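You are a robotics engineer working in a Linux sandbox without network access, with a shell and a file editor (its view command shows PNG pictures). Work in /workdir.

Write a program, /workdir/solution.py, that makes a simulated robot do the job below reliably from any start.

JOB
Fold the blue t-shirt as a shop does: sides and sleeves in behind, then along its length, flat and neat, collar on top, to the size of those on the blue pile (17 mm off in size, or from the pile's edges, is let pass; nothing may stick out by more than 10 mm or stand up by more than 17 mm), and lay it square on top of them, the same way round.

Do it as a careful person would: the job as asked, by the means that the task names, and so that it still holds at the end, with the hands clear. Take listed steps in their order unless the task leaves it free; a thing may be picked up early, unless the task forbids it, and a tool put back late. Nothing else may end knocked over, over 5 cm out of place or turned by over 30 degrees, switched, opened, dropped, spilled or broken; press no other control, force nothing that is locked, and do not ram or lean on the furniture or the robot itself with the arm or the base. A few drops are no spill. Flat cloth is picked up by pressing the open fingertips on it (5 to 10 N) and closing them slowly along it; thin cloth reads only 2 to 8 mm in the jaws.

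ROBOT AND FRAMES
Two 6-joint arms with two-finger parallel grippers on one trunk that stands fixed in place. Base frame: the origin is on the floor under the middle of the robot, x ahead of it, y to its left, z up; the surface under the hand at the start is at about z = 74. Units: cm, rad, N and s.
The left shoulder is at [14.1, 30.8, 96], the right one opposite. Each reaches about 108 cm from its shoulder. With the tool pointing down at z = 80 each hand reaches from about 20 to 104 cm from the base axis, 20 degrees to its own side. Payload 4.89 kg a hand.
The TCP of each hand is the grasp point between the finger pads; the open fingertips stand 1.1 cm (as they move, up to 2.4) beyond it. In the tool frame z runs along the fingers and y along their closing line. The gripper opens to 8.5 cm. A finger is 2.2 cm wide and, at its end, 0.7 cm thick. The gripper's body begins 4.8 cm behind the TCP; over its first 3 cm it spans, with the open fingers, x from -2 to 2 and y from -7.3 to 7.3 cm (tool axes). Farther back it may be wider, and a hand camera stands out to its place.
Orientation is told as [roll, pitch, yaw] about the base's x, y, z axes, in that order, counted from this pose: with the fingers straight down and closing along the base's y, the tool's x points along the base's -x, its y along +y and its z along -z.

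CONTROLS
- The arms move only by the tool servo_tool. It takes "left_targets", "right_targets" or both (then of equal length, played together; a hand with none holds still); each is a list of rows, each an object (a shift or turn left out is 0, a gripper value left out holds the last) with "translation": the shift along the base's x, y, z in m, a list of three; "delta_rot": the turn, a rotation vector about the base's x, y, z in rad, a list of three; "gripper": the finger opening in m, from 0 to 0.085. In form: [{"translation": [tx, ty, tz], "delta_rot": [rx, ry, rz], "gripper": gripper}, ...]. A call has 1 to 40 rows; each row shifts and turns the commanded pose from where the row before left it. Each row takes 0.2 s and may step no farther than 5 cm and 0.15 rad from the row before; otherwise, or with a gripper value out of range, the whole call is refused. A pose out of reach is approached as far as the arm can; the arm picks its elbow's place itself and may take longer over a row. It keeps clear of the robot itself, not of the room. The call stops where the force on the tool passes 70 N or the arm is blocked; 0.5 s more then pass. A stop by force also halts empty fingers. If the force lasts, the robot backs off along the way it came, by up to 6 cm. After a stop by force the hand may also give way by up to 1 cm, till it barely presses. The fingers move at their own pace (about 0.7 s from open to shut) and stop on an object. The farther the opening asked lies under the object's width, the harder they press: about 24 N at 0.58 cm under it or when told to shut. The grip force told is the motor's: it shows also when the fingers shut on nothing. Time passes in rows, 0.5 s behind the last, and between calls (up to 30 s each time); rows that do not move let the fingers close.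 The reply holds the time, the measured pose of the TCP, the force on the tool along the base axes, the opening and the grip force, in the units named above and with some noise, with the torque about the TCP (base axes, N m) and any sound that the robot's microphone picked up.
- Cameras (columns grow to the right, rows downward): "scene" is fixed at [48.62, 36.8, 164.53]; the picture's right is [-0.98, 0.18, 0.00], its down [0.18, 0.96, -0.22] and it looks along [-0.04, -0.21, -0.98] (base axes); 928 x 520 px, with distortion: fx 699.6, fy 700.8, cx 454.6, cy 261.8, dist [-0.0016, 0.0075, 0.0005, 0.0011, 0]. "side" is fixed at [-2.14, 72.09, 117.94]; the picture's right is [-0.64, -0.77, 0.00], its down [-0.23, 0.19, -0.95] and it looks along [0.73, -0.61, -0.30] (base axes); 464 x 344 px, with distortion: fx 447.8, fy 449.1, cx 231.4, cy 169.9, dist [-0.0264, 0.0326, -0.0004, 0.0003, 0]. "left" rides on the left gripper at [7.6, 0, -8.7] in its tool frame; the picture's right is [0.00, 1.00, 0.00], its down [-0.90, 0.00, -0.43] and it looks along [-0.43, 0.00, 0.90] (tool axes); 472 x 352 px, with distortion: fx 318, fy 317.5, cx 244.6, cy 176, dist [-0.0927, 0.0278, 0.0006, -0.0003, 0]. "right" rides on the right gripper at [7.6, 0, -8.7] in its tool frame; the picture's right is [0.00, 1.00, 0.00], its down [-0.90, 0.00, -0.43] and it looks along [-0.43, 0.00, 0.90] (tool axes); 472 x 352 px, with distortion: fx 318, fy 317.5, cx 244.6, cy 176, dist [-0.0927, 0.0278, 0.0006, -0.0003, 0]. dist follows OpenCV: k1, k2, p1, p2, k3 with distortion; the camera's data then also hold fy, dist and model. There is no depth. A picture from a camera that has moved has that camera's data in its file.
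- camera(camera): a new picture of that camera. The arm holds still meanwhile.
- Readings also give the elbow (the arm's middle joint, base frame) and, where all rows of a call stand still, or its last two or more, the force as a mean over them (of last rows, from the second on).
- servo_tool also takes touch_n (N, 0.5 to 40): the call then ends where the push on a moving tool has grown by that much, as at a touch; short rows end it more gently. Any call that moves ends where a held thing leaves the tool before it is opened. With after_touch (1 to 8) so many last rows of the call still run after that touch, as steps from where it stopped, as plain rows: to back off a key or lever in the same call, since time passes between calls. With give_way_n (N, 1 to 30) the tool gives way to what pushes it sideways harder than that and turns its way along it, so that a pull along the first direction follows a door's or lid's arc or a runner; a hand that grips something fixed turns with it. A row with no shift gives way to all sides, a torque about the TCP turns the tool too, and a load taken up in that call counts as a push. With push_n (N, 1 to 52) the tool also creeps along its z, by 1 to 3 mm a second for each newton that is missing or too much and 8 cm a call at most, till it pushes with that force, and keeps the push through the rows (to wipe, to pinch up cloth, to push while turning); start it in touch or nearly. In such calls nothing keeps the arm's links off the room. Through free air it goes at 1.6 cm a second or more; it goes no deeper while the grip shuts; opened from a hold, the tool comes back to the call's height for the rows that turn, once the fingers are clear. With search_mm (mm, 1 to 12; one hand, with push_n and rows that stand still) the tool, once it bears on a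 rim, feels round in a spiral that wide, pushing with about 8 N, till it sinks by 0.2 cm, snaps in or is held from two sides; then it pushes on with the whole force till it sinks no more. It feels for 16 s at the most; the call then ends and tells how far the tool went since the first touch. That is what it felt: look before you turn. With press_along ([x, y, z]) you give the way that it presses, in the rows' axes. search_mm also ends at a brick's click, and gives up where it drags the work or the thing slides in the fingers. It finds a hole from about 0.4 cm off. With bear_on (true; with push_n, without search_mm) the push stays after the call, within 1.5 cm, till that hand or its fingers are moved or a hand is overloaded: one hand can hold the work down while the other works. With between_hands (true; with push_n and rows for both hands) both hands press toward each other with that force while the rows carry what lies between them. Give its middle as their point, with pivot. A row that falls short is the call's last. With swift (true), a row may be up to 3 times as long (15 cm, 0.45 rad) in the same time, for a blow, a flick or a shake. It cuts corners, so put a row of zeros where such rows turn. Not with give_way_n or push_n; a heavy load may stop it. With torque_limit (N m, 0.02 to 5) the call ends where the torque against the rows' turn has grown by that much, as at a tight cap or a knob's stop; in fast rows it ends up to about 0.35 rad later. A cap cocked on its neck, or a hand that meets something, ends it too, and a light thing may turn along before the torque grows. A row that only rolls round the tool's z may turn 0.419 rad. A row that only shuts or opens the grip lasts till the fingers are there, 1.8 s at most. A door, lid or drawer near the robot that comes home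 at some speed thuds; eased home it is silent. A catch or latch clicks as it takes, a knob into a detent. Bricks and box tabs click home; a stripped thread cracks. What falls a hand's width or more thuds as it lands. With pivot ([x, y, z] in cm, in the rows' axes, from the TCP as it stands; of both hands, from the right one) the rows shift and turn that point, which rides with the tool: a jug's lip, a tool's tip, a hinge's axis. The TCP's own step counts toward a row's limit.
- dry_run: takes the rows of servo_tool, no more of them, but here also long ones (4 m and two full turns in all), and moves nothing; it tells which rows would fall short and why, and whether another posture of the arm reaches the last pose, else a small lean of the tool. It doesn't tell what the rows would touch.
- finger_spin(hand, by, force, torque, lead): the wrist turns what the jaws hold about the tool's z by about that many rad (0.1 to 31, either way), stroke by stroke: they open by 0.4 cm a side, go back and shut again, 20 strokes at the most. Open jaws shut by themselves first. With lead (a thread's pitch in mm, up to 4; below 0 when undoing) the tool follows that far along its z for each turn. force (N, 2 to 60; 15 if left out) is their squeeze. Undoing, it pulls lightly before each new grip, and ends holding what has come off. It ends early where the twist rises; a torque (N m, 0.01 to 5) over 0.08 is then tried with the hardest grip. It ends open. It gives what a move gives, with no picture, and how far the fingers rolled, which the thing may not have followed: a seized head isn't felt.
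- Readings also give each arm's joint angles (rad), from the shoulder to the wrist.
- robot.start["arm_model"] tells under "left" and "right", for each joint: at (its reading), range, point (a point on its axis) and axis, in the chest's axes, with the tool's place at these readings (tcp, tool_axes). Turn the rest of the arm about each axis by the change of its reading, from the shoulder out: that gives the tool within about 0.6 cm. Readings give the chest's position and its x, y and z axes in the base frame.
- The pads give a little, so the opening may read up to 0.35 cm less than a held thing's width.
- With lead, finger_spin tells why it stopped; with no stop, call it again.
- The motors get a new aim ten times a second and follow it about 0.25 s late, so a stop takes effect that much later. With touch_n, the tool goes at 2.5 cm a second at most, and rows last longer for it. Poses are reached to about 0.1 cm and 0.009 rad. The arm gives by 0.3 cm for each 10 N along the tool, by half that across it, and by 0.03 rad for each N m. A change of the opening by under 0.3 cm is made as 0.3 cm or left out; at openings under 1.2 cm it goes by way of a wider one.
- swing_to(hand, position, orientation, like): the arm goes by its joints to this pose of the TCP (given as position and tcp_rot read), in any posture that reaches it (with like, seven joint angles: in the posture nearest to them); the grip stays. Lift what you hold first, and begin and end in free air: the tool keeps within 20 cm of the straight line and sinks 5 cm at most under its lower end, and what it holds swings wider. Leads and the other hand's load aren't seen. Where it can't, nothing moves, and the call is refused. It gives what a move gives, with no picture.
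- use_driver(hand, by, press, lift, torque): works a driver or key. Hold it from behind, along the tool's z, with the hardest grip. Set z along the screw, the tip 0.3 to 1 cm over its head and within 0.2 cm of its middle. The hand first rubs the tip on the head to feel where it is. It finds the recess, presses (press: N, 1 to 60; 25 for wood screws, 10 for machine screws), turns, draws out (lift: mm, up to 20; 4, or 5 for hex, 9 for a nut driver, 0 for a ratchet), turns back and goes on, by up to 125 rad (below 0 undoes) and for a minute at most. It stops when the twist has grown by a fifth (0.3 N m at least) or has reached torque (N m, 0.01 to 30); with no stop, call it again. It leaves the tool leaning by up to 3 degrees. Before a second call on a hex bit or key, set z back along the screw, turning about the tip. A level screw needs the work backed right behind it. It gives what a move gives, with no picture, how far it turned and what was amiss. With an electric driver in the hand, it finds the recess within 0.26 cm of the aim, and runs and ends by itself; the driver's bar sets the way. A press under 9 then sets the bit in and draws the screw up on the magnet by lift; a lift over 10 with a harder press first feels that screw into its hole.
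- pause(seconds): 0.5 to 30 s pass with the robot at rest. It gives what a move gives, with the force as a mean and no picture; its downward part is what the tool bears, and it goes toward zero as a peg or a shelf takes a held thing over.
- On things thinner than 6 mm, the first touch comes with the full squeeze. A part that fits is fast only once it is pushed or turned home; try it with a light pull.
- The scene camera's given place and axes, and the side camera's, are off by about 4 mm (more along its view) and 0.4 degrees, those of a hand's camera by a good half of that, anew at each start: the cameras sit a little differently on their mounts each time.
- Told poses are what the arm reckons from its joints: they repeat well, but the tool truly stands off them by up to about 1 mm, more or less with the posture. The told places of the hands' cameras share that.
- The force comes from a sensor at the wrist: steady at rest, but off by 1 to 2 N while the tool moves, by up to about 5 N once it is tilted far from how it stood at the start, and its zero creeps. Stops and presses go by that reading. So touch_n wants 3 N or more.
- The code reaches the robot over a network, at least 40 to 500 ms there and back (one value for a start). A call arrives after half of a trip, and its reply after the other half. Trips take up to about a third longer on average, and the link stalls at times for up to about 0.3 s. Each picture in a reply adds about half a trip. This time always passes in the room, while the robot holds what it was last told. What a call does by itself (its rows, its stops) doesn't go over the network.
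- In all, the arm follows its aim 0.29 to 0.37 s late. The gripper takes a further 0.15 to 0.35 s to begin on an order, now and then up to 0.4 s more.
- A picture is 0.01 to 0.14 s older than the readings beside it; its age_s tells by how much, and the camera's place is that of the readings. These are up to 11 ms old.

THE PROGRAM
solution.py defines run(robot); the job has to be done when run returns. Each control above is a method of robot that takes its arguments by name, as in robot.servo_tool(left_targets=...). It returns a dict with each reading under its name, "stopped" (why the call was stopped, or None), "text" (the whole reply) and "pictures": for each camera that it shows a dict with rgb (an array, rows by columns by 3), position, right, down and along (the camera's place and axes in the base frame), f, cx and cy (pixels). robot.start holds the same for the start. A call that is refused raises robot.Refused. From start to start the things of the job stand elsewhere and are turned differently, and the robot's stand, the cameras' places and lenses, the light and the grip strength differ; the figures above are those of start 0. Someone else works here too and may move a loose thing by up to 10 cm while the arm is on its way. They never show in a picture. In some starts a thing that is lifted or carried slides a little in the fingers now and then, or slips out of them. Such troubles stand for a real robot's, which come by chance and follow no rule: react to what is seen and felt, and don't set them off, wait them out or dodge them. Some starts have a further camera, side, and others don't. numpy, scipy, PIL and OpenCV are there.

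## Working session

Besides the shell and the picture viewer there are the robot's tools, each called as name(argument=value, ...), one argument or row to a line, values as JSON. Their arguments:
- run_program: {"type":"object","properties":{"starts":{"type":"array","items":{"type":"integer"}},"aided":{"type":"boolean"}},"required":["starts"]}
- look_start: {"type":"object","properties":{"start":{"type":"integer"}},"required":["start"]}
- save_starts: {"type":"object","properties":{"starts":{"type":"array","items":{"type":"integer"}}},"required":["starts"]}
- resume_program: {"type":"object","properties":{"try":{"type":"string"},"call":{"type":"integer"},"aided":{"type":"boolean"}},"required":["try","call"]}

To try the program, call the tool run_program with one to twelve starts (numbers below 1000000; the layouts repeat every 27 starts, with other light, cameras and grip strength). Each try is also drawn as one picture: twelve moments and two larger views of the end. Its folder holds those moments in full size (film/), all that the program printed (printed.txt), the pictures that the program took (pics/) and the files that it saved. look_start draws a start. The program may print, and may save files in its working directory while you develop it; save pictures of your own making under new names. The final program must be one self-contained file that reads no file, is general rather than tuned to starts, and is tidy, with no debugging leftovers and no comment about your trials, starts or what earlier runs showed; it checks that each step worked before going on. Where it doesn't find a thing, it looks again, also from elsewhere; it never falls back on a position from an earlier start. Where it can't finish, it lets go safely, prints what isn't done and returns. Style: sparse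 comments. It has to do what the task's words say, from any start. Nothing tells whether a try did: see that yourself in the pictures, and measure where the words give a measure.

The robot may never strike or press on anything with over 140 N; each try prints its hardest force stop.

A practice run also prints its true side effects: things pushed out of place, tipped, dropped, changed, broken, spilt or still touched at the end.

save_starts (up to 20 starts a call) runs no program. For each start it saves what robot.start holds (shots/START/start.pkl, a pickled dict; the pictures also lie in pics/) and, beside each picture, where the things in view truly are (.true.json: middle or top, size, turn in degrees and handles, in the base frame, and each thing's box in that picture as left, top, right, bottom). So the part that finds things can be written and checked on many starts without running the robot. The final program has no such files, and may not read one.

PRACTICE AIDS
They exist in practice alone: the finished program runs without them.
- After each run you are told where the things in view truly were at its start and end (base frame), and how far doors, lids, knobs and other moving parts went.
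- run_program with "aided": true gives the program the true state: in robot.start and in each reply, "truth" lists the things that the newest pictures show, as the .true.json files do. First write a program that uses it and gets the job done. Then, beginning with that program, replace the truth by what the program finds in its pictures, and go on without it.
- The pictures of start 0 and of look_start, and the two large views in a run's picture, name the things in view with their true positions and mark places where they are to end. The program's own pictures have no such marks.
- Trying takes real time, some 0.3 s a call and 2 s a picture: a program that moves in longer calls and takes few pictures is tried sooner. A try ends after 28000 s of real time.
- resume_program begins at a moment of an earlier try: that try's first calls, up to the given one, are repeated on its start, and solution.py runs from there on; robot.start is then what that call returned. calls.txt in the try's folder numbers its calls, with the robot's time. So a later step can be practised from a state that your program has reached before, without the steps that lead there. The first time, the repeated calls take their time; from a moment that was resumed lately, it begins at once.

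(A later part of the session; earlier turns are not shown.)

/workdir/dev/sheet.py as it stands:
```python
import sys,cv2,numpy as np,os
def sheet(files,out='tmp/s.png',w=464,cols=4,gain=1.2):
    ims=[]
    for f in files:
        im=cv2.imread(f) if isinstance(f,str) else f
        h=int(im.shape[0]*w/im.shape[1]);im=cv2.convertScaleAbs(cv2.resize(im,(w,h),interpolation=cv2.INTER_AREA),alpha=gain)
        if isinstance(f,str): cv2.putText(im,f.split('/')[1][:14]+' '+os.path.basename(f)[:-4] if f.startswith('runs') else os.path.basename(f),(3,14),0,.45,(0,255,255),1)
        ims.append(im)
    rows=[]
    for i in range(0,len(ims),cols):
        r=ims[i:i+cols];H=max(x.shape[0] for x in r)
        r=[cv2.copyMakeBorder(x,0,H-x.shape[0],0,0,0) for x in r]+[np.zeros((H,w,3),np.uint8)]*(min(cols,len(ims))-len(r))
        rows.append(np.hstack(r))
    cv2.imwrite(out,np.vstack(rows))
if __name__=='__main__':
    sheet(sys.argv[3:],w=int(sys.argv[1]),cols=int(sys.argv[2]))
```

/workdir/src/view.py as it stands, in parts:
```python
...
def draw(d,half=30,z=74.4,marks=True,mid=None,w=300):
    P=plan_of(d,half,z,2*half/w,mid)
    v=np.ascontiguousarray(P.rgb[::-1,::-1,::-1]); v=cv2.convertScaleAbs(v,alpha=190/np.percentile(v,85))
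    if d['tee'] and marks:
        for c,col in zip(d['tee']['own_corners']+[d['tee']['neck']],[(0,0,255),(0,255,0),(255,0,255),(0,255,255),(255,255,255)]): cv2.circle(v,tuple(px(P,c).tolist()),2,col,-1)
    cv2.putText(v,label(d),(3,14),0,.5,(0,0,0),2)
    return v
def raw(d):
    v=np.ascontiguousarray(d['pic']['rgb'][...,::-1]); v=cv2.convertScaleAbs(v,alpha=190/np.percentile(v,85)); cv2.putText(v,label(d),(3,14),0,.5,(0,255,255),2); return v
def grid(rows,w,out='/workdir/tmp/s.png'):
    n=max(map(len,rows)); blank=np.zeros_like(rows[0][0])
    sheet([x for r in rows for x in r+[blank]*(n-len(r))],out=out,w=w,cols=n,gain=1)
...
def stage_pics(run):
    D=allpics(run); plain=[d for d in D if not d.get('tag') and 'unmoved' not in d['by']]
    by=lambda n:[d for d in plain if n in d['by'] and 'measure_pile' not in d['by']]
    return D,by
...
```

View /workdir/tmp/s1.png

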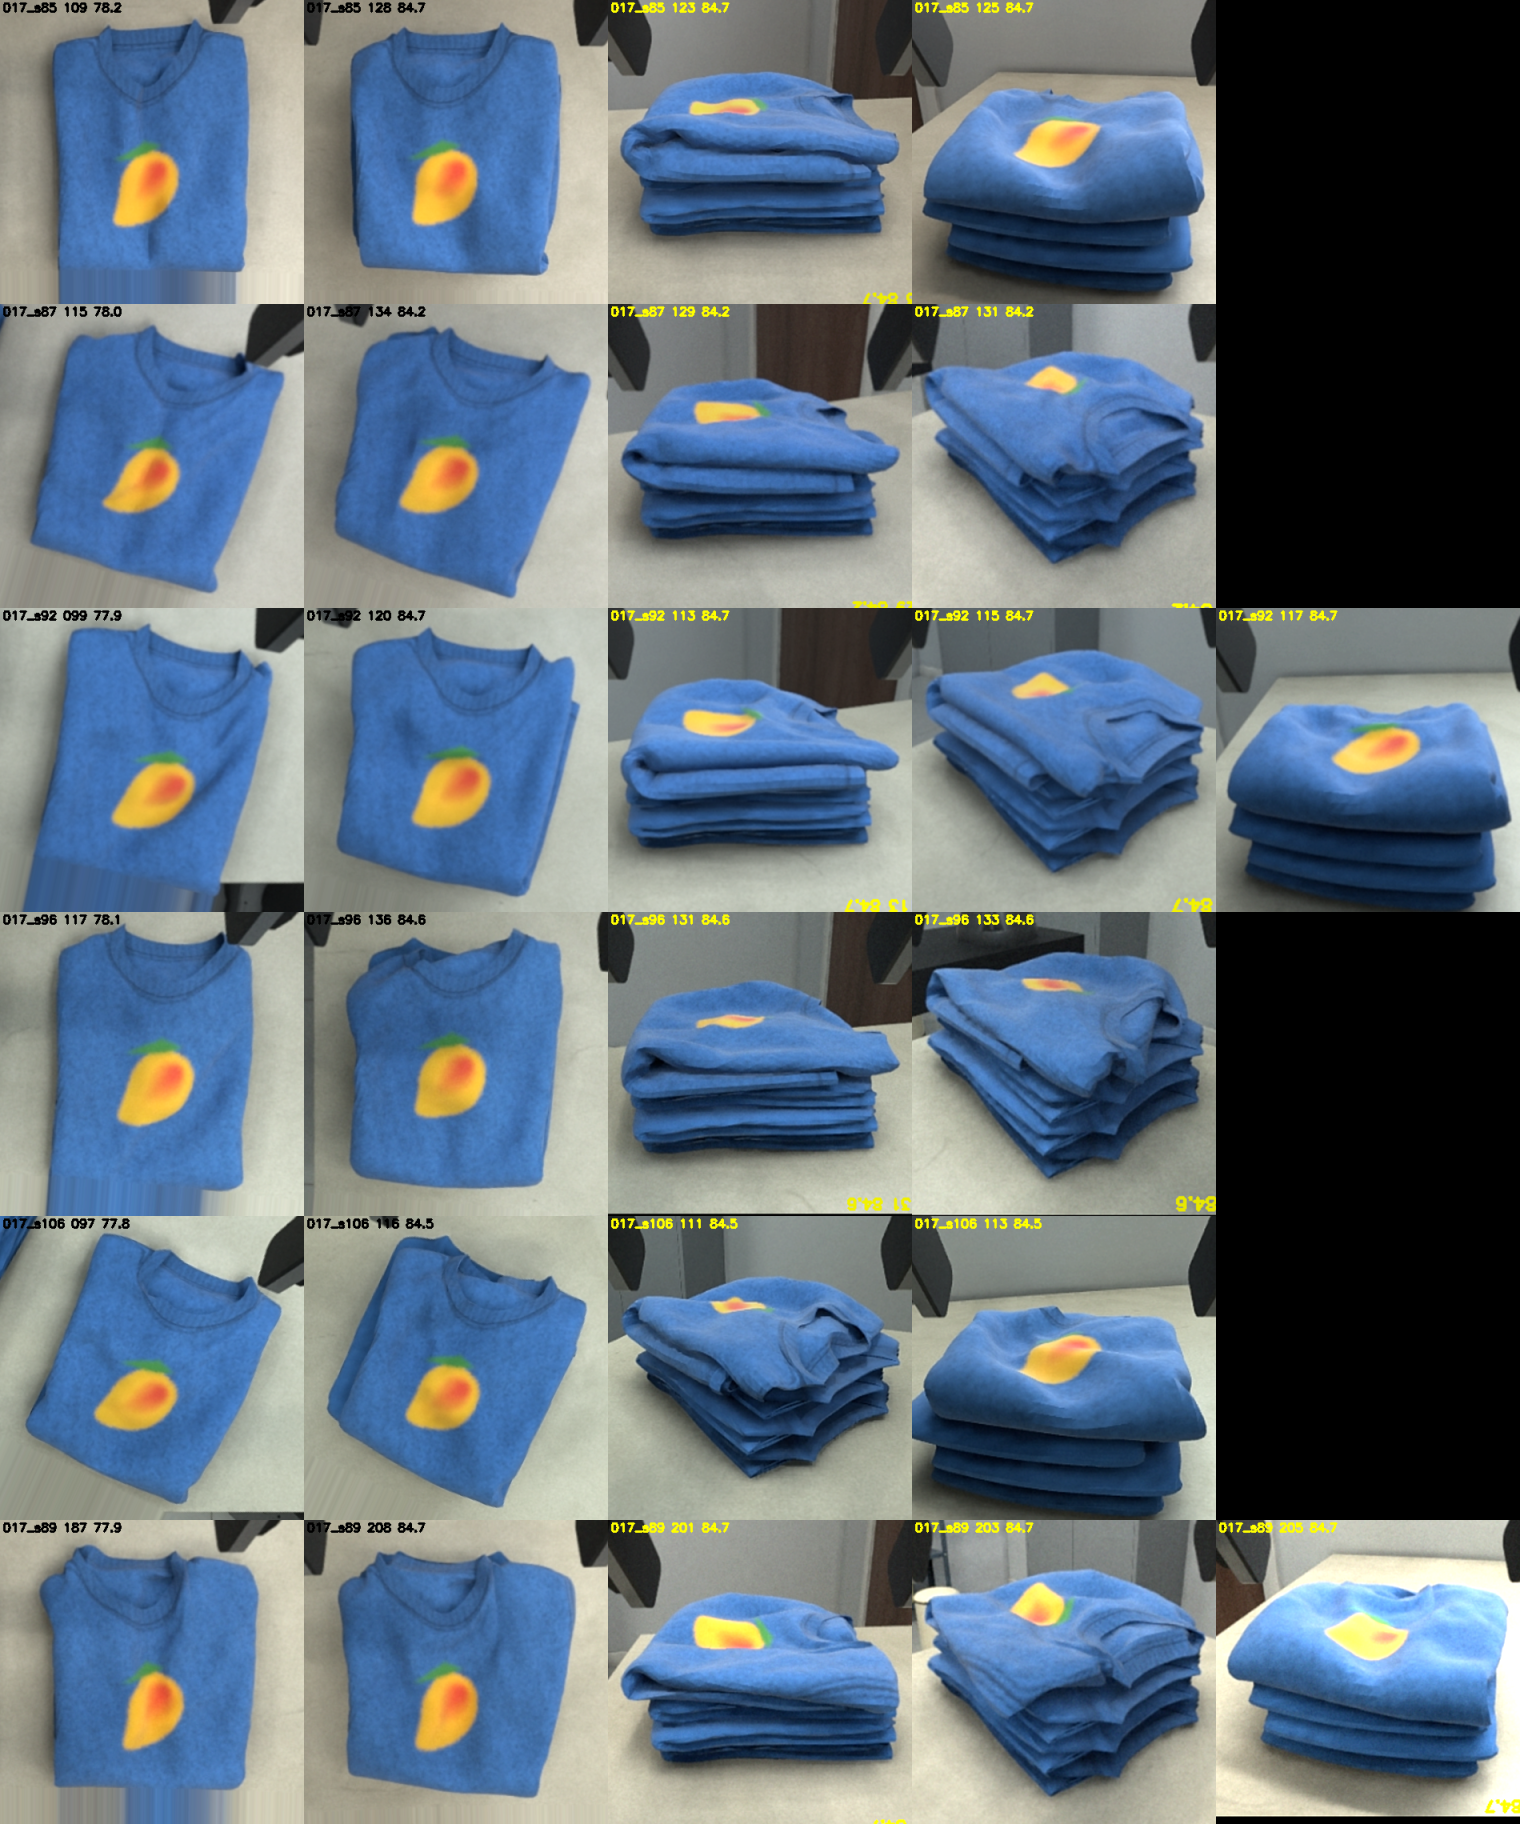

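```bash
cd /workdir; python3 - <<'E'
import sys; sys.path.insert(0,'/workdir/src')
from view import *
rows=[]; w=300
for s,ks in ((84,(0,1)),(104,(0,)),(83,(0,))):
    D,by=stage_pics(f'017_start{s}')
    num=lambda d:int(d['f'][-7:-4])
    F=[d for d in D if 'folded' in d['by']]
    F=[d for i,d in enumerate(F) if i==0 or num(d)-num(F[i-1])>30]
    for k in ks:
        n=num(F[k]); S=[d for d in by('fold_sides') if num(d)<n][-2:]; P=[d for d in by('spread') if num(d)<n][-1]
        U=[d for d in D if 'unmoved' in d['by'] and num(d)<n][-1]
        rows.append([draw(P,27,w=w),draw(S[0],25,w=w),draw(S[1],24,w=w),cv2.resize(raw(U)[:,60:412],(w,w)),draw(F[k],15,75.5,w=w)])
grid(rows,w,'/workdir/tmp/s1.png')
E
grep -h -o -E "\('[lr]', \[[^]]*\], 0\.(0|1)[0-9]?," runs/01[4-7]*/log.txt | awk '{print $NF}' | sort | uniq -c | tr '\n' ' '; grep -h "left the\|leaves\|no longer\|slip" runs/017*/log.txt | grep "#" | cut -c1-330 | head -20
```

```text
     28 0.0,       1 0.03,       1 0.07,       2 0.09,       3 0.11,       3 0.12,       1 0.14,      11 0.15,      55 0.16,      27 0.17,       4 0.18,      45 0.19, [2592] #148 t=352.2 n=11  ('l', [69.83, 17.64, 92.07], 0.0, [-0.4, 0.4, -0.4]) ('r', [58.72, -10.92, 92.0], 0.23, [0.5, 0.3, -0.6]) stopped in row 4 (left hand): the held thing left the tool; the commanded pose is now the measured one
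[3003] #170 t=399.8 n=11  ('l', [70.15, 18.48, 91.24], 0.0, [0.2, 0.5, -0.3]) ('r', [58.62, -9.09, 91.24], 0.23, [0.7, 0.5, -0.7]) stopped in row 4 (left hand): the held thing left the tool; the commanded pose is now the measured one
[1762] #99 t=224.8 n=13  ('l', [65.8, 5.66, 89.44], 0.26, [0.0, 0.0, -0.8]) ('r', [88.53, -7.87, 89.67], 0.0, [-0.3, -0.4, 0.3]) stopped in row 3 (right hand): the held thing left the tool; the commanded pose is now the measured one
[1368] #87 t=169.2 n=10  ('l', [32.7, 8.95, 90.62], 0.24, [0.1, -0.8, 0.6]) ('r', [52.61, -7.15, 90.8], 0.0, [0.2, -0.3, 0.1]) stopped in row 4 (right hand): the held thing left the tool; the commanded pose is now the measured one
[2781] #183 t=378.2 n=11  ('l', [31.4, 6.65, 93.03], 0.0, [-0.1, -0.3, 0.1]) ('r', [51.85, -8.74, 93.35], 0.0, [0.1, -0.4, -0.3]) stopped in row 4 (right hand): the held thing left the tool; the commanded pose is now the measured one
[3070] #192 t=397.1 n=11  ('l', [32.61, 6.63, 94.63], 0.28, [0.1, -0.3, 0.2]) ('r', [51.94, -9.33, 94.88], 0.0, [-0.2, -0.3, 0.3]) stopped in row 5 (right hand): the held thing left the tool; the commanded pose is now the measured one
[3338] #201 t=418.1 n=10  ('l', [39.13, 13.17, 93.54], 0.32, [0.2, -1.0, 0.1]) ('r', [48.96, -8.51, 93.66], 0.0, [-0.1, -0.4, 0.0]) stopped in row 4 (right hand): the held thing left the tool; the commanded pose is now the measured one
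[1003] #45 t=132.0 n=10  ('l', [36.77, 12.27, 90.56], 0.0, [-0.1, 0.4, -0.7]) ('r', [37.67, -13.11, 90.61], 0.41, [0.6, 0.4, -0.2]) stopped in row 4 (left hand): the held thing left the tool; the commanded pose is now the measured one
[ 571] #27 t=60.4 n=10  ('l', [51.03, -12.5, 96.48], 0.0, [0.0, -0.2, 0.2]) ('r', [59.29, -34.46, 96.43], 0.24, [-0.7, -0.1, -0.5]) stopped in row 5 (left hand): the held thing left the tool; the commanded pose is now the measured one
```

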